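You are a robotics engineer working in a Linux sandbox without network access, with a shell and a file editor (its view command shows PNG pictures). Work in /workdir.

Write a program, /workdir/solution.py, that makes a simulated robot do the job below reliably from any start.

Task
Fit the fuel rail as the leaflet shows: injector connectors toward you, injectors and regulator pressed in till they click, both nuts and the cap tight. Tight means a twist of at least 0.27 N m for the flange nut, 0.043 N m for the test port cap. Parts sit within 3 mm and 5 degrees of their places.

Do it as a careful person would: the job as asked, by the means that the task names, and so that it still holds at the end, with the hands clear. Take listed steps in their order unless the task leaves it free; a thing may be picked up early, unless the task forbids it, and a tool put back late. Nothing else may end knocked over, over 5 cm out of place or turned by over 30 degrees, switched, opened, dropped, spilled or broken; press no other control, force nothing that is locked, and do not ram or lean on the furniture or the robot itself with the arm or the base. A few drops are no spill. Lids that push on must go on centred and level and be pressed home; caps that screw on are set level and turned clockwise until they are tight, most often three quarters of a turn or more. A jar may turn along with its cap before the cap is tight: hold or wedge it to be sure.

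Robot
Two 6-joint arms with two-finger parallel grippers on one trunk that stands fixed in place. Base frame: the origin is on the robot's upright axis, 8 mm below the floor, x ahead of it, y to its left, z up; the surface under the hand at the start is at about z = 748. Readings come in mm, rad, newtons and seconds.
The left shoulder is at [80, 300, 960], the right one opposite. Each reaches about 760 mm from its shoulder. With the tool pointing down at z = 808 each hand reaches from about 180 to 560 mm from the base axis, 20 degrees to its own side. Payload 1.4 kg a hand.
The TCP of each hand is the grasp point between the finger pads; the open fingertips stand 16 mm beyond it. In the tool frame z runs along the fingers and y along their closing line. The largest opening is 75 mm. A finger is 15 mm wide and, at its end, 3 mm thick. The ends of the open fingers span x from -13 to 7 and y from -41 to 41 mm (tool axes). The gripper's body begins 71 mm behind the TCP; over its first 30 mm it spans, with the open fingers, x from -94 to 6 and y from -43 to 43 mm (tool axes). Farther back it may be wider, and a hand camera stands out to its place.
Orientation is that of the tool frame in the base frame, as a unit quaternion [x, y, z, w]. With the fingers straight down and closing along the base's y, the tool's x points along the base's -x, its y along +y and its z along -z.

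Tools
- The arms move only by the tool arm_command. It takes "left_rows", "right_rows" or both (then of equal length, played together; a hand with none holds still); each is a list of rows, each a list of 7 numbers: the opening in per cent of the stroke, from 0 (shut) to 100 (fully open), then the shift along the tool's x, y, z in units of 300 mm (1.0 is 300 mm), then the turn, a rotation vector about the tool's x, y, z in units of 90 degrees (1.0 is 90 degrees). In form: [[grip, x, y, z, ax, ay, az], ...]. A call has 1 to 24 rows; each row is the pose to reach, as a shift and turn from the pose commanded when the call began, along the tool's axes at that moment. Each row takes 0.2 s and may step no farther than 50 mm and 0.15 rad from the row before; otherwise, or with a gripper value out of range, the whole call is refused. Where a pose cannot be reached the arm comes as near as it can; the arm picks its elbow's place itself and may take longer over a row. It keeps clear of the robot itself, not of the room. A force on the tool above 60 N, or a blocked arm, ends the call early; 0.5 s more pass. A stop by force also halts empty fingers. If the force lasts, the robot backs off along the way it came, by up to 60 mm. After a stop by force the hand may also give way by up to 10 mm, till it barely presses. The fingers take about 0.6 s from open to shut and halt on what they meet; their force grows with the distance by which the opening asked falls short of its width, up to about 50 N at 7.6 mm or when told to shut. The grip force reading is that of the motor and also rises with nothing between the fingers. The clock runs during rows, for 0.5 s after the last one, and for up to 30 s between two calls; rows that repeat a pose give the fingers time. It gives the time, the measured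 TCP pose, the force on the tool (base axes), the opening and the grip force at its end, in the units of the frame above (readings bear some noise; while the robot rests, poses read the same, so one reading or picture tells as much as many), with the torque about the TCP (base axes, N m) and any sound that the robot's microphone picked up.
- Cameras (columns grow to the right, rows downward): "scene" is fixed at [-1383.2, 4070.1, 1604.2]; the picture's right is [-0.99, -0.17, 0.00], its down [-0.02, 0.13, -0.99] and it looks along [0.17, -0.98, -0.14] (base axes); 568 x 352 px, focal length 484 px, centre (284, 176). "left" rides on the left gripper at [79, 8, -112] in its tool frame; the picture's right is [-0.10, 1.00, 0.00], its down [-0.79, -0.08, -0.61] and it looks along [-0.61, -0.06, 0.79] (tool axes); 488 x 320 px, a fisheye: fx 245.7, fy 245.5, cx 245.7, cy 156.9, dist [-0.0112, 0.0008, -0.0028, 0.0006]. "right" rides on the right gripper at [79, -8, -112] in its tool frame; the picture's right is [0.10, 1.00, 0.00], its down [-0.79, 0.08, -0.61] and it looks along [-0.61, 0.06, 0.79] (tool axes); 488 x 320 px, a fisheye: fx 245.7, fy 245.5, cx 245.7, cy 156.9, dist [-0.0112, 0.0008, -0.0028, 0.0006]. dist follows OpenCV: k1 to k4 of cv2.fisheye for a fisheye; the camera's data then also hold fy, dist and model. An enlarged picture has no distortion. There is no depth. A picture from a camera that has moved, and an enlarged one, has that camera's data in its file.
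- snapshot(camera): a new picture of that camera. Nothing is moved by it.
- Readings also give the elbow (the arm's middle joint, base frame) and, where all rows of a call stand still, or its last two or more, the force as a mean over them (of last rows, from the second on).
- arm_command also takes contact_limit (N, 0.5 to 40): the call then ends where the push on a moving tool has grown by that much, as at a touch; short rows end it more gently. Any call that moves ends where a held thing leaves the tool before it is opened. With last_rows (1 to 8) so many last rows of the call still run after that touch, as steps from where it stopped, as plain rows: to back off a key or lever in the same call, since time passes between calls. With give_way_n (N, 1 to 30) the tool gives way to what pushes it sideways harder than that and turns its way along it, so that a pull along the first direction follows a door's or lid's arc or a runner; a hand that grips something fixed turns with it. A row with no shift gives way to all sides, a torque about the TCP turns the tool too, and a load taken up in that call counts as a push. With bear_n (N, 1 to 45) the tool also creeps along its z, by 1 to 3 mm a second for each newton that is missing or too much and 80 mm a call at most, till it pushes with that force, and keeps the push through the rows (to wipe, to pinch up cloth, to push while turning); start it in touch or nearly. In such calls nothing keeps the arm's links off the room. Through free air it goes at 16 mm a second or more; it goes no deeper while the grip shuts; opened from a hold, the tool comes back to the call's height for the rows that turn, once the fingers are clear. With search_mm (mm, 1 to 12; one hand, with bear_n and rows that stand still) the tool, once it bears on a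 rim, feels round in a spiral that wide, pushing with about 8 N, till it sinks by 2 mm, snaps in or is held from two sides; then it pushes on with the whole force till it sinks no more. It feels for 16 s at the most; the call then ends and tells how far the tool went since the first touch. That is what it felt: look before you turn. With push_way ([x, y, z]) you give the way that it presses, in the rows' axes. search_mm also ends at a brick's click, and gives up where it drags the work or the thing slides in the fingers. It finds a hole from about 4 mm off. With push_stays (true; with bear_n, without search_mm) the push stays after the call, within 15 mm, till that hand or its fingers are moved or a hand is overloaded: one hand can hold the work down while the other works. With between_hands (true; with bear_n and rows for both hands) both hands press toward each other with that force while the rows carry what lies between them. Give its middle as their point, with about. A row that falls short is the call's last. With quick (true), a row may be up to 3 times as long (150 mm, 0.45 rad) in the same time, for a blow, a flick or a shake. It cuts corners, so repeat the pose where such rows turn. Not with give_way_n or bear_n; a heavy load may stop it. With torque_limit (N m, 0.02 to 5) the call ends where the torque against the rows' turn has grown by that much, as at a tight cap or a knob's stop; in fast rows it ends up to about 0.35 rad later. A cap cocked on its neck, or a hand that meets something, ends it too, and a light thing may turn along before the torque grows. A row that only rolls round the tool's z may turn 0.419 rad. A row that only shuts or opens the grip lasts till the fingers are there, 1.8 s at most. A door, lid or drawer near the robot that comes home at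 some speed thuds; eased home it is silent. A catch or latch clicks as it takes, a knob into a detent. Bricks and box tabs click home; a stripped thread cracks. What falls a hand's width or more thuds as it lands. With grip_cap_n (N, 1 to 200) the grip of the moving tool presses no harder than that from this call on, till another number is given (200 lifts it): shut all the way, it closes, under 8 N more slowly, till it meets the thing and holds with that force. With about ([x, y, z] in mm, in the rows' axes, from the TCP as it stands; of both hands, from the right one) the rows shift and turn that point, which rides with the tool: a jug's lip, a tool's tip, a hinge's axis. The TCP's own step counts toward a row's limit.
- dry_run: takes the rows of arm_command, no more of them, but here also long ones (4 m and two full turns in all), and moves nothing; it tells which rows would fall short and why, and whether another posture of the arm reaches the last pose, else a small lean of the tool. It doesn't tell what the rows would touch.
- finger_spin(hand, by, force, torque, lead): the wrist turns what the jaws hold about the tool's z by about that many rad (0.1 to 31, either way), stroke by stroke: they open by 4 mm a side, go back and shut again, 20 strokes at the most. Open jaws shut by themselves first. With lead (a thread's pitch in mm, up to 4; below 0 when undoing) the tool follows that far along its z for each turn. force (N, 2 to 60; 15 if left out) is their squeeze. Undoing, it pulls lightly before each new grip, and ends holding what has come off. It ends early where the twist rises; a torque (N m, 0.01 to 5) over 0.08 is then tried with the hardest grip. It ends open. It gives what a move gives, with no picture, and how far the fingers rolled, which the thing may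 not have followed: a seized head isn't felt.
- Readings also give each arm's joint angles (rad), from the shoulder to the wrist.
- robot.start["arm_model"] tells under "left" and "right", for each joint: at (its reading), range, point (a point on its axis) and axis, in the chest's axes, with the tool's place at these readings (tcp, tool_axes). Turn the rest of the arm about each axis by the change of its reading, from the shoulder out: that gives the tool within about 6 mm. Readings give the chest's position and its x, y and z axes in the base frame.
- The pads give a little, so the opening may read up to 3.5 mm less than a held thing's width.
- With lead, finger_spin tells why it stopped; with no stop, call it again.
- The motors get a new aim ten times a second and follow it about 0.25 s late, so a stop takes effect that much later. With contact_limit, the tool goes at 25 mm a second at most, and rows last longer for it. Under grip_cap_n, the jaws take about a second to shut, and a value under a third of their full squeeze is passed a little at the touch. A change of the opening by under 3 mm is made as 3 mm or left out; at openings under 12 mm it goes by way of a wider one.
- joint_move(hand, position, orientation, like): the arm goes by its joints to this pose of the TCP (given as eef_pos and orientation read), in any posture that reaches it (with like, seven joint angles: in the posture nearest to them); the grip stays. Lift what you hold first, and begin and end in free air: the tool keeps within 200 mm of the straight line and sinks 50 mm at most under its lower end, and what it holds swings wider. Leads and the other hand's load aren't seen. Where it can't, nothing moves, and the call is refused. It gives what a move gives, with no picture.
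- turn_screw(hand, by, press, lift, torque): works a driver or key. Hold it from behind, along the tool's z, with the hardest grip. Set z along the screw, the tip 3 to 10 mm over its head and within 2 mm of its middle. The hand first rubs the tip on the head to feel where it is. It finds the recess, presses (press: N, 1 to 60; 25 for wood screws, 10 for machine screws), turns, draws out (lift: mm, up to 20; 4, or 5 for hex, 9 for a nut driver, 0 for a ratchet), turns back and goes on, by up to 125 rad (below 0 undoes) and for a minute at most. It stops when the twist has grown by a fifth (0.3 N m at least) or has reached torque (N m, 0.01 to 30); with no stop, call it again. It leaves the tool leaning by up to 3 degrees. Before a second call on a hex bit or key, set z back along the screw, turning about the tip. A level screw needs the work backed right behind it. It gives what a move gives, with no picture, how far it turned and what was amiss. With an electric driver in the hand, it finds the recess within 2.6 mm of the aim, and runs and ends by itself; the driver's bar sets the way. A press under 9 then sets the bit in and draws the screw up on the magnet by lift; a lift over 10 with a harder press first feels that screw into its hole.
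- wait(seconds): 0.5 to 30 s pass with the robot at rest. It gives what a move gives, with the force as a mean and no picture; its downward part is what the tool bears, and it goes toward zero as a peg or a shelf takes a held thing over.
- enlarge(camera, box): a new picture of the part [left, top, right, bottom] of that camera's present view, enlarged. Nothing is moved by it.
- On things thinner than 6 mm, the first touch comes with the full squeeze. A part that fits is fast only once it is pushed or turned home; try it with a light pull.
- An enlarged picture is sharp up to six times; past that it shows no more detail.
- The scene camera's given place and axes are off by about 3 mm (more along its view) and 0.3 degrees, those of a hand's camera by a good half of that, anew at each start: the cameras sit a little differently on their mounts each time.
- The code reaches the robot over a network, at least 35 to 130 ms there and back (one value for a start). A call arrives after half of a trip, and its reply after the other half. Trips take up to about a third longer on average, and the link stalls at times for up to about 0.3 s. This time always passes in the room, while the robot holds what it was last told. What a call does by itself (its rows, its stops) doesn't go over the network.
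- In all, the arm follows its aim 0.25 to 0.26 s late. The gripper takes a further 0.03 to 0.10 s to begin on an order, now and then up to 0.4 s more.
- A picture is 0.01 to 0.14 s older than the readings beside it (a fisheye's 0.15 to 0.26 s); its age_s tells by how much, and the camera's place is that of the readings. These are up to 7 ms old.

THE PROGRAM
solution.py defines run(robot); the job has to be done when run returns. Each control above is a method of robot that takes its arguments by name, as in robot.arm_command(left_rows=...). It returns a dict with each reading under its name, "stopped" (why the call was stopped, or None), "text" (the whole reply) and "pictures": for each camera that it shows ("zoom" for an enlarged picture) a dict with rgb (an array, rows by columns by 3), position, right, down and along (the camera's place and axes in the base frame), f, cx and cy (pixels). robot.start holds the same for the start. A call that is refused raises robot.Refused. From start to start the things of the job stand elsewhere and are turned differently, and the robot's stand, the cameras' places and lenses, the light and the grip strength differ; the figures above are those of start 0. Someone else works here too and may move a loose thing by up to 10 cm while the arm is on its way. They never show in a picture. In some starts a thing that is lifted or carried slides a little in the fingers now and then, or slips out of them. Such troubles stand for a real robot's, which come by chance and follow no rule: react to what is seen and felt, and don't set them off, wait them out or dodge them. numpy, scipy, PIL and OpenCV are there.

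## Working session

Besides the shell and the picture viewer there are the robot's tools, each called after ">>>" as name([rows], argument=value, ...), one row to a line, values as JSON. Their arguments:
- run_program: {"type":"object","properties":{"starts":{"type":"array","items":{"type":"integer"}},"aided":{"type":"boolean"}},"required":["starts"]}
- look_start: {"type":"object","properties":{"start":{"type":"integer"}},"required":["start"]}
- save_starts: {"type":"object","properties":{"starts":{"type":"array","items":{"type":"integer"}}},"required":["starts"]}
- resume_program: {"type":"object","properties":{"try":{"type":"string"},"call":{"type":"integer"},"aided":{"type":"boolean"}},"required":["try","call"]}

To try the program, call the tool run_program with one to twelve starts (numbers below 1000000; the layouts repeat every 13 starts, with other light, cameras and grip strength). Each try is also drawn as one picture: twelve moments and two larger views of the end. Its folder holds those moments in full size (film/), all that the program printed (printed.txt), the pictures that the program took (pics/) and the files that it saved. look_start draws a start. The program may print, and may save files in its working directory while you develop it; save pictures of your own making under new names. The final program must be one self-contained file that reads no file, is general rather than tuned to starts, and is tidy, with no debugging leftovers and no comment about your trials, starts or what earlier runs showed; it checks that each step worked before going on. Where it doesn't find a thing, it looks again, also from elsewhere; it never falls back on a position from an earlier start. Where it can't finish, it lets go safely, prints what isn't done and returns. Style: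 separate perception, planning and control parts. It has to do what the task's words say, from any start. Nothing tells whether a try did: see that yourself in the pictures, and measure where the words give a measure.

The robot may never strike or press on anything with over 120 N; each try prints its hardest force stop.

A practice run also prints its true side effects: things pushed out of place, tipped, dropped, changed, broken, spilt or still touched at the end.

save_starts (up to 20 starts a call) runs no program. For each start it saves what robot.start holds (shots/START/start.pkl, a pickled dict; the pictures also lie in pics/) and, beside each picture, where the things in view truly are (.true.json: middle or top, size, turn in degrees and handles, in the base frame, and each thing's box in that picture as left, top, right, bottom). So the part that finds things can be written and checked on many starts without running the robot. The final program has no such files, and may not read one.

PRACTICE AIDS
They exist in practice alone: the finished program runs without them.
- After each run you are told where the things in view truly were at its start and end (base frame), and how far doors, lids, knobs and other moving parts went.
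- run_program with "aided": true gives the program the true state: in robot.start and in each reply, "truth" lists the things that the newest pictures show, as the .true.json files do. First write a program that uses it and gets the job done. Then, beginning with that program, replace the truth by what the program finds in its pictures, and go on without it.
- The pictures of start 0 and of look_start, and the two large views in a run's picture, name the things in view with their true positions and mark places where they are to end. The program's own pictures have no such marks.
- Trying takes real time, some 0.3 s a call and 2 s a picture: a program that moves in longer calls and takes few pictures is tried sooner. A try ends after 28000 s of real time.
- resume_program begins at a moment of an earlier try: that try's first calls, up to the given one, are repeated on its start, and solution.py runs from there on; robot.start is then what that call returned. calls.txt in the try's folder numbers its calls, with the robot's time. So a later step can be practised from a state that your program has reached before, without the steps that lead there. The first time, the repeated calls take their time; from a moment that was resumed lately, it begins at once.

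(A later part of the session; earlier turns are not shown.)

```bash
cd /workdir && cat src/a_geometry.py src/b_shape.py src/c_things.py
```

```text
"""Fits a fuel rail to its manifold with two arms and their hand cameras.

The file has five parts: geometry, shapes of the things, perception, planning
and control, and the job itself.  Lengths are in mm, angles in rad unless named
otherwise, and a pose is a 4 x 4 matrix.
"""
import re
from functools import cached_property, lru_cache

import cv2
import numpy as np
from scipy import fft
from scipy.linalg import block_diag
from scipy.optimize import least_squares
from scipy.spatial import ConvexHull
from scipy.spatial.transform import Rotation

# =============================================================================
# Geometry
# =============================================================================

X, Y, Z = np.eye(3)
DEG = np.pi / 180


def unit(v):
    v = np.asarray(v, float)
    return v / np.maximum(np.linalg.norm(v, axis=-1, keepdims=True), 1e-12)


def length(v):
    return np.linalg.norm(v, axis=-1)


def dot(a, b):
    return np.sum(a * b, axis=-1)


def wrap(angle):
    return (angle + np.pi) % (2 * np.pi) - np.pi


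def angle_between(a, b):
    return np.arccos(np.clip(dot(unit(a), unit(b)), -1, 1))


def heading(v):
    return np.arctan2(v[..., 1], v[..., 0])


def rot(axis, angle):
    """Rotation matrices about the x (0), y (1) or z (2) axis."""
    angle = np.asarray(angle, float)
    matrix = np.zeros(angle.shape + (3, 3))
    i, j = (axis + 1) % 3, (axis + 2) % 3
    matrix[..., axis, axis] = 1
    matrix[..., i, i] = matrix[..., j, j] = np.cos(angle)
    matrix[..., j, i] = np.sin(angle)
    matrix[..., i, j] = -np.sin(angle)
    return matrix


def rotation(vector):
    return Rotation.from_rotvec(vector).as_matrix()


def rotation_vector(matrix):
    return Rotation.from_matrix(matrix).as_rotvec()


def swing(a, b):
    """The shortest rotation that takes direction a to direction b."""
    axis = np.cross(a, b)
    if length(axis) < 1e-9:
        axis = square_to(a)
    return rotation(unit(axis) * angle_between(a, b))


def square_to(v):
    return unit(np.cross(v, X if abs(unit(v)[0]) < 0.8 else Y))


def transposed(matrix):
    return np.swapaxes(matrix, -1, -2)


def turned(matrix, v):
    return np.einsum('...ij,...j->...i', matrix, v)


def pose(position=(0, 0, 0), axes=np.eye(3)):
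    position, axes = np.asarray(position, float), np.asarray(axes, float)
    result = np.zeros(np.broadcast_shapes(position.shape[:-1], axes.shape[:-2]) + (4, 4))
    result[..., :3, :3] = axes
    result[..., :3, 3] = position
    result[..., 3, 3] = 1
    return result


def place_of(frame):
    return frame[..., :3, 3]


def axes_of(frame):
    return frame[..., :3, :3]


def axis_of(frame, index=2):
    return frame[..., :3, index]


def inverse(frame):
    back = transposed(axes_of(frame))
    return pose(-turned(back, place_of(frame)), back)


def carry(frame, points):
    """Points given in a frame, in that frame's parent."""
    return np.asarray(points, float) @ transposed(axes_of(frame)) + place_of(frame)


def placed(frames, points):
    """Points, or balls with their radii, given in a frame, for each of some poses of that frame."""
    centres = points[..., :3] @ transposed(axes_of(frames)) + place_of(frames)[..., None, :]
    radii = np.broadcast_to(points[..., 3:], centres.shape[:-1] + (points.shape[-1] - 3,))
    return np.concatenate([centres, radii], axis=-1)


def shifted(frame, shift):
    return pose(place_of(frame) + shift, axes_of(frame))


def nudged(frame, step):
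    """The frame moved by step[:3] and turned about its own origin by step[3:]."""
    return pose(place_of(frame) + step[..., :3], rotation(step[..., 3:]) @ axes_of(frame))


def difference(goal, frame):
    """The step for which nudged(frame, step) is the goal."""
    turn = rotation_vector(axes_of(goal) @ transposed(axes_of(frame)))
    return np.concatenate([place_of(goal) - place_of(frame), turn], axis=-1)


def turned_about(frame, point, matrix):
    return pose(point + turned(matrix, place_of(frame) - point), matrix @ axes_of(frame))


def lever(arm):
    """Turns a step of a frame into the step of a point that rides at arm from it."""
    matrix = np.eye(6)
    matrix[:3, 3:] = np.cross(np.eye(3), arm).T
    return matrix


def spread(shift, turn_deg, axes=np.eye(3)):
    """Covariance of a step, from standard deviations along and about the given axes."""
    sigma = np.r_[np.broadcast_to(shift, 3), np.broadcast_to(turn_deg, 3) * DEG]
    frame = np.kron(np.eye(2), axes)
    return frame @ np.diag(sigma ** 2) @ frame.T


def spread_at(covariance, arm):
    """The covariance of a step of a frame, as that of a frame that rides at arm from it."""
    return lever(arm) @ covariance @ lever(arm).T


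class Kinematics:
    """Closed-form kinematics of one arm; both arms use the same signs of the angles."""

    OFFSET, UPPER, WRIST, STRETCH = 20.0, 264.0, 74.0, 512.0
    FORE = np.array([245.0, 0.0, 60.0])
    TOOL = np.array([44.0, 0.0, 166.3])
    TOOL_AXES = np.array([[0, 0, 1.0], [0, 1, 0], [-1, 0, 0]])
    STIFFNESS = np.array([320.0, 320.0, 320.0, 40.0, 12.5, 12.5]) * 1000    # N mm per rad
    LIMITS = np.array([[-2.58, 2.58], [-1.536, 2.059], [-1.536, 1.484],
                       [-1.536, 1.536], [-1.536, 1.536], [-2.059, 2.059]])

    def __init__(self, side):
        self.sign = 1 if side == 'left' else -1
        self.base = np.array([60.0, 300.0 * self.sign, 960.0])

    def chain(self, q):
        """Tool pose, a point on each joint's axis, and each joint's axis."""
        q = np.asarray(q, float)
        column = rot(2, q[..., 0])
        upper = column @ rot(1, q[..., 1])
        fore = upper @ rot(1, q[..., 2])
        wrist = fore @ rot(1, q[..., 3])
        hand = wrist @ rot(2, q[..., 4])
        tool = hand @ rot(0, q[..., 5]) @ self.TOOL_AXES
        shoulder = self.base + self.OFFSET * column[..., 0]
        elbow = shoulder + self.UPPER * upper[..., 2]
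        knuckle = elbow + fore @ self.FORE
        centre = knuckle + self.WRIST * wrist[..., 0]
        points = [np.broadcast_to(self.base, elbow.shape), shoulder, elbow, knuckle, centre, centre]
        axes = [column[..., 2]] + [column[..., 1]] * 3 + [wrist[..., 2], hand[..., 0]]
        return pose(centre + tool @ self.TOOL, tool), np.stack(points, -2), np.stack(axes, -2)

    def forward(self, q):
        return self.chain(q)[0]

    def jacobian(self, q):
        tool, points, axes = self.chain(q)
        linear = np.cross(axes, place_of(tool)[..., None, :] - points)
        return transposed(np.concatenate([linear, axes], axis=-1))

    def sag(self, q):
        """By how many mm the tool gives way to each newton from below."""
        return self.jacobian(q)[..., 2, :] ** 2 @ (1 / self.STIFFNESS)

    def solve(self, tool):
        """Joint angles for tool poses, and how far they keep from the limits (< 0: no reach)."""
        centre = place_of(tool) - axes_of(tool) @ self.TOOL - self.base
        yaw = heading(centre)
        local = rot(2, -yaw) @ axes_of(tool) @ self.TOOL_AXES.T
        lean = np.arcsin(np.clip(local[..., 1, 0], -1, 1))
        pitch = np.arctan2(-local[..., 2, 0], local[..., 0, 0])
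        pitch = np.where(pitch < -1.5, pitch + 2 * np.pi, pitch)
        roll = np.arctan2(-local[..., 1, 2], local[..., 1, 1])
        out = length(centre[..., :2]) - self.OFFSET - self.WRIST * np.cos(pitch)
        up = centre[..., 2] + self.WRIST * np.sin(pitch)
        fore = length(self.FORE)
        cosine = (out ** 2 + up ** 2 - self.UPPER ** 2 - fore ** 2) / (2 * self.UPPER * fore)
        bend = np.arccos(np.clip(cosine, -1, 1))
        shoulder = np.arctan2(out, up) - np.arctan2(fore * np.sin(bend), self.UPPER + fore * np.cos(bend))
        elbow = bend - np.arctan2(self.FORE[0], self.FORE[2])
        q = np.stack([yaw, shoulder, elbow, pitch - shoulder - elbow, lean, roll], axis=-1)
        margin = np.minimum(q - self.LIMITS[:, 0], self.LIMITS[:, 1] - q).min(axis=-1)
        return q, np.minimum(margin, (self.STRETCH - np.hypot(out, up)) / 100)


# =============================================================================
# Shapes
# =============================================================================

class Shape:
    """A rigid thing's surfaces (to hide things), edges (to be seen) and bulk (to be avoided)."""

    def __init__(self):
        self.cones = np.zeros((0, 10))    # origin, axis, r0, z0, r1, z1
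        self.hulls = []                   # planes of convex bodies
        self.edges = np.zeros((0, 11))    # point, tangent or axis, radius, slope, side, spacing, group
        self.rods = np.zeros((0, 8))      # middle, axis, radius, half length
        self.boxes = np.zeros((0, 15))    # middle, half sizes, axes
        self.groups = 0

    @staticmethod
    def _stations(span):
        count = max(2, int(span / 0.7))
        return (np.arange(count) + 0.5) / count

    def _mark(self, points, directions, span, radius=0.0, slope=0.0, side=0.0):
        rows = np.zeros((len(points), 11))
        rows[:, :3], rows[:, 3:6], rows[:, 6] = points, directions, radius
        rows[:, 7:] = slope, side, span / len(points), self.groups
        self.edges = np.vstack([self.edges, rows])
        self.groups += 1

    def line(self, a, b):
        a, b = np.array(a, float), np.array(b, float)
        span = length(b - a)
        self._mark(a + self._stations(span)[:, None] * (b - a), unit(b - a), span)

    def loop(self, corners):
        for a, b in zip(corners, np.roll(corners, -1, axis=0)):
            self.line(a, b)

    def circle(self, centre, axis, radius):
        u = square_to(axis)
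        v = np.cross(axis, u)
        angle = 2 * np.pi * self._stations(2 * np.pi * radius)[:, None]
        self._mark(centre + radius * (np.cos(angle) * u + np.sin(angle) * v),
                   np.cos(angle) * v - np.sin(angle) * u, 2 * np.pi * radius)

    def lathe(self, origin, axis, profile):
        """A turned body.  Profile rows are (radius, height, flags): 'o' shows the circle
        there, '|' the outline from there to the next row."""
        origin = np.array(origin, float)
        for (r0, z0, flags), following in zip(profile, profile[1:] + [None]):
            if 'o' in flags:
                self.circle(origin + z0 * axis, axis, r0)
            if following is None:
                break
            r1, z1 = following[:2]
            z1 = z1 if abs(z1 - z0) > 1e-3 else z0 + 1e-3
            self.cones = np.vstack([self.cones, [*origin, *axis, r0, z0, r1, z1]])
            if '|' in flags:
                span = np.hypot(r1 - r0, z1 - z0)
                part = self._stations(span)
                for side in (-1, 1):
                    self._mark(origin + (z0 + part[:, None] * (z1 - z0)) * axis, axis, span,
                               r0 + part * (r1 - r0), (r1 - r0) / (z1 - z0), side)

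    def hull(self, corners):
        self.hulls.append(np.unique(np.round(ConvexHull(corners).equations, 6), axis=0))

    def block(self, low, high):
        """A box that hides things and is to be avoided."""
        self.hull([(x, y, z) for x in (low[0], high[0]) for y in (low[1], high[1]) for z in (low[2], high[2])])
        self.box(low, high)

    def box(self, low, high, frame=np.eye(4)):
        low, high = np.array(low, float), np.array(high, float)
        row = [*carry(frame, (low + high) / 2), *np.abs(high - low) / 2, *axes_of(frame).ravel()]
        self.boxes = np.vstack([self.boxes, row])

    def rod(self, origin, axis, radius, z0, z1):
        middle = np.array(origin, float) + axis * (z0 + z1) / 2
        self.rods = np.vstack([self.rods, [*middle, *axis, radius, abs(z1 - z0) / 2]])

    def edge_points(self, eye):
        """Edge samples as seen from eye: points, tangents, points to test for sight, validity."""
        points, tangents = self.edges[:, :3].copy(), self.edges[:, 3:6].copy()
        probes, valid = points.copy(), np.ones(len(points), bool)
        rows = np.flatnonzero(self.edges[:, 8])
        centre, axis = points[rows], tangents[rows]
        radius, slope, side = self.edges[rows, 6:9].T
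        height = dot(eye - centre, axis)
        across = eye - centre - height[:, None] * axis
        cosine = (radius + slope * height) / np.maximum(length(across), 1e-6)
        valid[rows] = np.abs(cosine) < 0.95
        sine = side * np.sqrt(np.maximum(1 - cosine ** 2, 0))
        radial = cosine[:, None] * unit(across) + sine[:, None] * np.cross(axis, unit(across))
        points[rows] = centre + radius[:, None] * radial
        probes[rows] = points[rows] + 0.1 * radial
        tangents[rows] = unit(axis + slope[:, None] * radial)
        return points, tangents, probes, valid

    def first_hit(self, eye, rays):
        """Distance along each ray from eye to the nearest surface."""
        nearest = np.full(len(rays), np.inf)
        if len(self.cones):
            origin, axis = self.cones[:, :3], self.cones[:, 3:6]
            r0, z0, r1, z1 = self.cones[:, 6:].T
            middle = origin + axis * (z0 + z1)[:, None] / 2 - eye
            bound = np.maximum(r0, r1) ** 2 + (z1 - z0) ** 2 / 4
            ray, cone = np.nonzero(dot(middle, middle) - (rays @ middle.T) ** 2 < bound)
            start = (eye - origin)[cone]
            height, climb = dot(start, axis[cone]), dot(rays[ray], axis[cone])
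            slope = ((r1 - r0) / (z1 - z0))[cone]
            radius = r0[cone] + slope * (height - z0[cone])
            a = 1 - climb ** 2 * (1 + slope ** 2)
            b = dot(start, rays[ray]) - climb * (height + slope * radius)
            c = dot(start, start) - height ** 2 - radius ** 2
            root = b * b - a * c
            a = np.where(np.abs(a) < 1e-12, 1e-12, a)
            for sign in (-1, 1):
                t = (-b + sign * np.sqrt(np.abs(root))) / a
                z = height + t * climb
                hit = (root > 0) & (t > 0) & ((z - z0[cone]) * (z - z1[cone]) <= 0)
                np.minimum.at(nearest, ray[hit], t[hit])
        for planes in self.hulls:
            rate = rays @ planes[:, :3].T
            t = -(planes[:, :3] @ eye + planes[:, 3]) / np.where(np.abs(rate) < 1e-9, 1e-9, rate)
            enter = np.where(rate < -1e-9, t, 0).max(axis=1)
            leave = np.where(rate < -1e-9, np.inf, t).min(axis=1)
            nearest = np.where((enter < leave) & (enter > 0), np.minimum(nearest, enter), nearest)
        return nearest

    @cached_property
    def bounds(self):
        """Low and high corner of each box and rod of the bulk."""
        extents = [np.abs(box[6:].reshape(3, 3)) @ box[3:6] for box in self.boxes]
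        extents += [rod[7] * np.abs(rod[3:6]) + rod[6] * np.sqrt(1 - rod[3:6] ** 2) for rod in self.rods]
        middles = np.vstack([self.boxes[:, :3], self.rods[:, :3]])
        return middles - extents, middles + extents

    @cached_property
    def middle(self):
        return (self.bounds[0].min(axis=0) + self.bounds[1].max(axis=0)) / 2

    @cached_property
    def size(self):
        return self.bounds[1].max(axis=0) - self.bounds[0].min(axis=0)
< truncated lines 375-403 >
...rod[6]
            end = np.abs(along) - rod[7]
            outside = np.sqrt(np.maximum(out, 0) ** 2 + np.maximum(end, 0) ** 2)
            gaps = np.minimum(gaps, outside + np.minimum(np.maximum(out, end), 0))
        nearest[rows] = gaps
        return nearest


class Thing:
    """A shape at a pose, with the job's common size factor."""

    def __init__(self, kind, shape, frame, scale=1.0):
        self.kind, self.shape, self.frame, self.scale = kind, shape, frame, scale

    def at(self, frame):
        return Thing(self.kind, self.shape, frame, self.scale)

    @property
    def place(self):
        return place_of(self.frame)

    @property
    def middle(self):
        return self.point(self.shape.middle)

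    @property
    def size(self):
        return self.shape.size * self.scale

    def point(self, local):
        return carry(self.frame, np.asarray(local, float) * self.scale)

    def local(self, points):
        return carry(inverse(self.frame), points) / self.scale

    def first_hit(self, eye, rays):
        return self.shape.first_hit(self.local(eye), rays @ axes_of(self.frame)) * self.scale

    def balls(self):
        balls = self.shape.balls * self.scale
        return np.column_stack([carry(self.frame, balls[:, :3]), balls[:, 3]])

    def distance(self, points, horizon=60.0):
        return self.shape.distance(self.local(points), horizon / self.scale) * self.scale
# The things at size factor 1.  Each stands on its origin with z up; x points away from the robot
# and y to its left when the thing is fitted.

ORIGIN = np.zeros(3)
PITCH = 91.0
BOSS_Y = PITCH * np.array([1.5, 0.5, -0.5, -1.5])
BOSS_TOP, SEAL_FLOOR = 71.1, 66.1
STUD_X, STUD_Y, POST_TOP, STUD_TOP = 45.2, (PITCH, -PITCH), 110.9, 154.5
PLATE = ((-65.6, -202.2, 0), (130.7, 202.2, 6))
SEAL_HEIGHT, SPACER_HEIGHT, NUT_HEIGHT, CAP_HEIGHT = 10.9, 27.2, 9.0, 17.0
NOZZLE, INJECTOR_HEIGHT, SPIGOT = 19.3, 78.9, 11.9
BAR_SIDE, BAR_LOW, BAR_TOP, TAB_LOW, TAB_TOP = 10.75, 14.9, 34.2, 16.0, 19.2
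PORT_Y, PORT_FOOT, PORT_TOP = 160.6, 39.7, 48.7
SOCKET_Y, SOCKET_TOP = -160.9, 47.0
BLOCK_PITCH, BLOCK_HALF = 64.2, (133.7, 69.5)
SEAL_BLOCK_TOP, PARTS_BLOCK_TOP, STAND_TOP = 28.6, 21.3, 36.5
SEAL_SPOTS = [(BLOCK_PITCH * k, 37.3, SEAL_BLOCK_TOP) for k in (-1.5, -0.5, 0.5, 1.5)]
INJECTOR_HOLES = [(BLOCK_PITCH * k, -26.8, SEAL_BLOCK_TOP) for k in (-1.5, -0.5, 0.5, 1.5)]
SPACER_SPOTS = [(BLOCK_PITCH * k, 34.5, PARTS_BLOCK_TOP) for k in (-1.5, -0.5)]
NUT_SPOTS = [(BLOCK_PITCH * k, -34.5, PARTS_BLOCK_TOP) for k in (-1.5, -0.5)]
CAP_SPOT, REGULATOR_HOLE = (37.0, -35.0, PARTS_BLOCK_TOP), (36.1, 30.6, PARTS_BLOCK_TOP)


def rectangle(low, high, z):
    return np.array([(low[0], low[1], z), (high[0], low[1], z), (high[0], high[1], z), (low[0], high[1], z)])


def manifold_shape():
    shape = Shape()
    shape.block(*PLATE)
    for z in (0, 6):
        shape.loop(rectangle(*PLATE, z))
    for near, far in ((-38.7, -25.9), (93.1, 106.2)):
        shape.hull([(x, side * y, z) for x in (near, far) for side in (-1, 1)
                    for y, z in ((175.8, 6), (175.8, 49.7), (171.8, 57.7))])
        shape.box((near, -175.8, 0), (far, 175.8, 57.7))
        for x in (near, far):
            for z in (6, 57.7):
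                shape.line((x, -166, z), (x, 166, z))
            for y in (-175.8, 175.8):
                shape.line((x, y, 16), (x, y, 47.7))
    for y in BOSS_Y:
        shape.lathe((0, y, 0), Z, [(17.5, 30, ''), (17.5, 46, '|'), (17.5, 67.5, 'o|'), (17.5, BOSS_TOP, 'o'),
                                   (13.6, BOSS_TOP, 'o'), (13, 69.1, 'o'), (13, SEAL_FLOOR, 'o'),
                                   (7, SEAL_FLOOR, 'o'), (7, 52, '')])
        shape.lathe((0, y, 30.1), X, [(21.9, -25.9, 'o|'), (21.9, 93.1, 'o')])
        shape.circle(np.array([-38.7, y, 30.1]), X, 18.3)
        shape.rod((0, y, 0), Z, 17.5, 30, BOSS_TOP)
        shape.rod((0, y, 30.1), X, 21.9, -26, 93)
    for y in STUD_Y:
        shape.lathe((STUD_X, y, 0), Z, [(14, 6, ''), (12.3, 53, '|'), (10.2, POST_TOP, 'o'), (4.1, POST_TOP, 'o|'),
                                        (4.1, STUD_TOP - 1, ''), (3.5, STUD_TOP, 'o'), (0, STUD_TOP, '')])
        shape.block((STUD_X - 4, y - 30, 6), (STUD_X + 4, y + 30, 44))
        shape.rod((STUD_X, y, 0), Z, 13, 6, 60)
        shape.rod((STUD_X, y, 0), Z, 11, 60, POST_TOP)
        shape.rod((STUD_X, y, 0), Z, 4.1, POST_TOP, STUD_TOP)
    for y in (-PITCH, 0, PITCH):
        shape.circle(np.array([-38.7, y, 47.6]), X, 4.1)
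    for x in (-52.9, 120.7):
        for y in (-191.6, 191.6):
            shape.lathe((x, y, 0), Z, [(8.5, 6, ''), (8.5, 6.8, 'o'), (5.5, 6.8, ''), (5.5, 11, ''), (0, 11, '')])
            shape.rod((x, y, 0), Z, 6.5, 6, 11)
    return shape


def ring_shape(radius, height, bore, bevel):
    shape = Shape()
    shape.lathe(ORIGIN, Z, [(bore, 1.3, 'o'), (bore + 1.3, 0, 'o'), (radius - bevel, 0, ''), (radius, bevel, 'o|'),
                            (radius, height - bevel, 'o'), (radius - bevel, height, 'o'),
                            (bore + 1.3, height, 'o'), (bore, height - 1.3, 'o'), (bore, 1.3, '')])
    shape.rod(ORIGIN, Z, radius, 0, height)
    return shape


def cap_shape():
    shape = Shape()
    shape.lathe(ORIGIN, Z, [(0, 0, ''), (7.2, 0, 'o|'), (7.2, 10.7, 'o|'), (7.2, 15.9, 'o'), (3.5, 16.7, ''),
                            (0, CAP_HEIGHT, '')])
    shape.rod(ORIGIN, Z, 7.2, 0, CAP_HEIGHT)
    return shape


def nut_shape():
    """Its flats face along y and at every 60 degrees from there."""
    shape = Shape()
    shape.lathe(ORIGIN, Z, [(4.6, 0, ''), (9.3, 0, 'o'), (9.3, 1.6, 'o'), (7, 2.5, ''), (4.6, 2.5, '')])
    shape.circle(NUT_HEIGHT * Z, Z, 4.6)
    corners = np.array([(8.1 * np.cos(k), 8.1 * np.sin(k), 0) for k in np.arange(6) * np.pi / 3])
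    shape.hull(np.vstack([corners + 1.6 * Z, corners + NUT_HEIGHT * Z]))
    shape.loop(corners + NUT_HEIGHT * Z)
    for corner in corners:
        shape.line(corner + 2.5 * Z, corner + NUT_HEIGHT * Z)
    shape.rod(ORIGIN, Z, 9.3, 0, 1.6)
    shape.rod(ORIGIN, Z, 7, 1.6, NUT_HEIGHT)
    return shape


def regulator_shape():
    shape = Shape()
    shape.lathe(ORIGIN, Z, [(0, 0, ''), (4.5, 0, 'o|'), (6.4, 3.2, '|'), (6.4, SPIGOT, 'o'), (10.6, SPIGOT, '|'),
                            (17.2, 16.2, 'o|'), (17.2, 25.8, 'o'), (19.8, 25.8, 'o|'), (19.8, 29.1, 'o'),
                            (17.1, 29.1, 'o|'), (17.1, 39.8, '|'), (13.9, 44.2, 'o'), (2.3, 44.2, '|'),
                            (2.3, 53.1, ''), (3.1, 53.1, '|'), (2.1, 57.2, 'o'), (0, 57.2, '')])
    for radius, low, high in ((6.4, 0, SPIGOT), (13, SPIGOT, 44.2), (17.2, 16, 40.5), (19.8, 25.8, 29.1),
                              (3, 44.2, 57.2)):
        shape.rod(ORIGIN, Z, radius, low, high)
    return shape


def injector_shape():
    """Its connector points along -x."""
    shape = Shape()
    shape.lathe(ORIGIN, Z, [(0, 0, ''), (4.2, 0, 'o|'), (6.4, 4.4, '|'), (6.4, NOZZLE, 'o'), (9.5, NOZZLE, 'o'),
                            (11.2, 20.9, 'o|'), (11.2, 36.4, 'o|'), (11.2, 54.8, '|'), (8.5, 58.9, 'o'),
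                            (5.9, 58.9, 'o|'), (5.9, 69.5, 'o|'), (7.8, 71.6, '|'), (5.9, 75.4, 'o|'),
                            (4.9, INJECTOR_HEIGHT, 'o'), (0, INJECTOR_HEIGHT, '')])
    shape.block((-28.5, -8.5, 40.9), (-5, 8.5, 54.7))
    end = np.array([(-28.5, y, z) for y, z in ((-8.5, 40.9), (8.5, 40.9), (8.5, 54.7), (-8.5, 54.7))])
    shape.loop(end)
    for corner in end:
        shape.line(corner, corner + 19 * X)
    for radius, low, high in ((6.4, 0, NOZZLE), (11.2, 20, 56), (5.9, 56, INJECTOR_HEIGHT), (7.8, 70.5, 73.5)):
        shape.rod(ORIGIN, Z, radius, low, high)
    return shape


def ring_points(radius, heights, count):
    return np.array([(radius * np.cos(k), radius * np.sin(k), z) for z in heights
                     for k in np.arange(count) * 2 * np.pi / count])


INJECTOR_GREEN = np.vstack([ring_points(8.5, (39, 46, 53), 6),
                            [(x, y, z) for x in (-16, -25) for y in (-6, 6) for z in (43, 52)]])
INJECTOR_DARK, INJECTOR_RED = ring_points(8.5, (24, 31), 5), ring_points(6.5, (72.5,), 6)
INJECTOR_CORE = np.array([(0, 0, 42), (0, 0, 52), (-12, 0, 48), (-22, 0, 48)], float)


def rail_shape():
    shape = Shape()

    def section(y, inset=0.0):
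        side, low, top, bevel = BAR_SIDE - inset, BAR_LOW + inset, BAR_TOP - inset, 3.2 - inset
        return np.array([(sign * x, y, z) for sign in (-1, 1) for x, z in
                         ((side - bevel, low), (side, low + bevel), (side, top - bevel), (side - bevel, top))])

    shape.hull(np.vstack([section(-177), section(177), section(-180.3, 3), section(180.3, 3)]))
    shape.box((-BAR_SIDE, -180.3, BAR_LOW), (BAR_SIDE, 180.3, BAR_TOP))
    for a, b in zip(section(-176), section(176)):
        shape.line(a, b)
    for y in (-180.3, 180.3):
        shape.loop(np.array([(-7.6, y, 18), (-7.6, y, 31), (7.6, y, 31), (7.6, y, 18)]))
    for y in BOSS_Y:
        shape.lathe((0, y, 0), Z, [(0, 0, ''), (11.8, 0, 'o|'), (11.8, 15.5, 'o'), (7, 15.5, '')])
        shape.rod((0, y, 0), Z, 11.8, 0, 15.5)
    shape.lathe((0, SOCKET_Y, 0), Z, [(10.5, BAR_TOP, 'o|'), (10.5, SOCKET_TOP, 'o'), (8.3, SOCKET_TOP, 'o'),
                                      (7.3, SOCKET_TOP - 1, 'o'), (7.3, BAR_TOP, '')])
    shape.rod((0, SOCKET_Y, 0), Z, 10.5, BAR_TOP, SOCKET_TOP)
    shape.lathe((0, PORT_Y, 0), Z, [(6.7, BAR_TOP, '|'), (6.7, PORT_FOOT, ''), (4.05, PORT_FOOT, 'o|'),
                                    (4.05, PORT_TOP, 'o'), (0, PORT_TOP + 0.5, '')])
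    shape.rod((0, PORT_Y, 0), Z, 7, BAR_TOP, PORT_FOOT)
    shape.rod((0, PORT_Y, 0), Z, 4.05, PORT_FOOT, PORT_TOP)
    shape.lathe((0, 180.3, 24.5), Y, [(8, 0, ''), (8, 5, ''), (4.3, 5, '|'), (4.3, 17.5, ''), (5.3, 17.5, '|'),
                                      (3.6, 23.5, 'o'), (0, 23.5, '')])
    shape.rod((0, 180.3, 24.5), Y, 6, 0, 23.5)
    for y in STUD_Y:
        tip = [(STUD_X + 12.7 * np.cos(k), y + 12.7 * np.sin(k), TAB_TOP) for k in np.linspace(-80, 80, 9) * DEG]
        outline = np.array([(BAR_SIDE, y - 17.2, TAB_TOP), *tip, (BAR_SIDE, y + 17.2, TAB_TOP)])
        for a, b in zip(outline, outline[1:]):
            shape.line(a, b)
        shape.hull(np.vstack([outline, outline - (TAB_TOP - TAB_LOW) * Z]))
        shape.circle(np.array([STUD_X, y, TAB_TOP]), Z, 5.4)
        shape.box((BAR_SIDE, y - 14.5, TAB_LOW), (STUD_X + 11, y + 14.5, TAB_TOP))
    return shape


def block_shape(half, top, holes, bore=6.7):
    shape = Shape()
    low, high = (-half[0], -half[1], 0), (*half, top)
    shape.block(low, high)
    for z in (0, top):
        shape.loop(rectangle(low, high, z))
    for corner in rectangle(low, high, 0):
        shape.line(corner, corner + top * Z)
    for hole in holes:
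        shape.circle(np.array(hole), Z, bore)
    return shape


def driver_shape():
    """The nut driver in its stand."""
    shape = block_shape((53.5, 34), STAND_TOP, [(0, 0, STAND_TOP)], bore=10)
    shape.lathe(ORIGIN, Z, [(4, STAND_TOP, '|'), (4, 72, ''), (11, 72, '|'), (14.5, 77, '|'), (14.5, 143, '|'),
                            (11, 148, 'o'), (0, 148, '')])
    shape.rod(ORIGIN, Z, 19, STAND_TOP, 152)
    return shape


def leaflet_shape():
    """The leaflet on its tent-shaped stand, with the origin in the middle of its front foot."""
    shape = Shape()
    lean, slope, half = 20 * DEG, 305.0, 227.0
    ridge = slope * np.array([np.sin(lean), 0, np.cos(lean)])
    shape.hull([corner + side * half * Y for corner in (ORIGIN, ridge, 2 * ridge[0] * X) for side in (-1, 1)])
    shape.loop(np.array([half * Y, half * Y + ridge, ridge - half * Y, -half * Y]))
    shape.box((0, -half, 0), (90, half, slope), pose(axes=rot(1, lean)))
    return shape


def unknown_shape():
    """The space round the manifold in which things may stand that haven't been seen yet."""
    shape = Shape()
    shape.box((-420, -900, 0), (500, 900, 160))
    shape.box((200, -330, 0), (500, 330, 320))
    return shape


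SHAPES = {
    'manifold': manifold_shape(),
    'seal': ring_shape(11.9, SEAL_HEIGHT, 7.05, 1.1),
    'injector': injector_shape(),
    'spacer': ring_shape(9.5, SPACER_HEIGHT, 4.75, 0.5),
    'rail': rail_shape(),
    'nut': nut_shape(),
    'cap': cap_shape(),
    'regulator': regulator_shape(),
    'seal block': block_shape(BLOCK_HALF, SEAL_BLOCK_TOP, INJECTOR_HOLES),
    'parts block': block_shape(BLOCK_HALF, PARTS_BLOCK_TOP, [REGULATOR_HOLE]),
    'driver': driver_shape(),
    'leaflet': leaflet_shape(),
    'unknown': unknown_shape(),
}


def make(kind, frame, scale):
    return Thing(kind, SHAPES[kind], frame, scale)


# The hand, in the tool frame.  Finger rows: z, x of the back edge, thickness.

FINGER = np.array([(16, -4, 2.8), (-11, -32, 7.7), (-36, -58, 18.3), (-46, -76, 22.5), (-51, -92, 24.7),
                   (-64, -92, 24.7)])
FINGER_FRONT, FULL_OPENING = 6.0, 75.0


@lru_cache(maxsize=128)
def hand_shape(opening):
    """What the hand hides from its own camera, with a millimetre to spare."""
    shape = Shape()
    for side in (-1, 1):
        for rows in (FINGER[:2], FINGER[1:]):
            shape.hull([(x, side * (opening / 2 + y), z + (z > 0)) for z, back, thickness in rows
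                        for x in (back - 1, FINGER_FRONT + 1) for y in (-1, thickness + 1)])
    shape.hull([(x, y, z) for x in (-95, 8) for y in (-66, 66) for z in (-57, -250)])
    return shape


def finger_edges(opening):
    """The edges that the fingers show to their own camera."""
    shape = Shape()
    for side in (-1, 1):
        for ends in (((6, 2.77, 16), (5.8, 7.71, -11.05)), ((5.8, 7.71, -11.05), (5.5, 24.68, -51.11)),
                     ((-3.5, -0.49, 16), (-35, 1.32, -14)), ((5, 0.1, 16), (-2.5, 0.1, 16))):
            shape.line(*[(x, side * (opening / 2 + y), z) for x, y, z in ends])
    return shape


def finger_balls():
    """Rows of centre and radius for the finger on the +y side of a shut hand."""
    rows = []
    for z in (14.5, 11.5, 8, 4, -1, -7, -14, -22, -31, -42, -55):
        back, thickness = (np.interp(-z, -FINGER[:, 0], FINGER[:, k]) for k in (1, 2))
        radius = thickness / 2
        first, last = FINGER_FRONT - radius, back + radius
        for x in np.linspace(first, last, int(np.ceil((first - last) / max(5, 1.7 * radius))) + 1):
            rows.append((x, radius, z, radius * (1 if z > -10 else 1.15)))
    return np.array(rows)


FINGER_BALLS = finger_balls()
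BODY_BALLS = np.array([(x, y, -82, 25) for x in (-74, -44, -14) for y in (-23, 23)]
                      + [(-44, 0, z, 38) for z in (-118, -148, -178)]
                      + [(-80, 0, -105, 24), (8, 0, -127, 15), (32, 0, -127, 15), (56, 0, -127, 15),
                         (86, 0, -121, 24)])


def hand_balls(opening):
    """The bulk of the hand for one opening or an array of them."""
    half = np.asarray(opening, float)[..., None, None] / 2 * [0, 1, 0, 0]
    finger = FINGER_BALLS + half
    return np.concatenate([finger, finger * [1, -1, 1, 1], BODY_BALLS + 0 * half], axis=-2)
```

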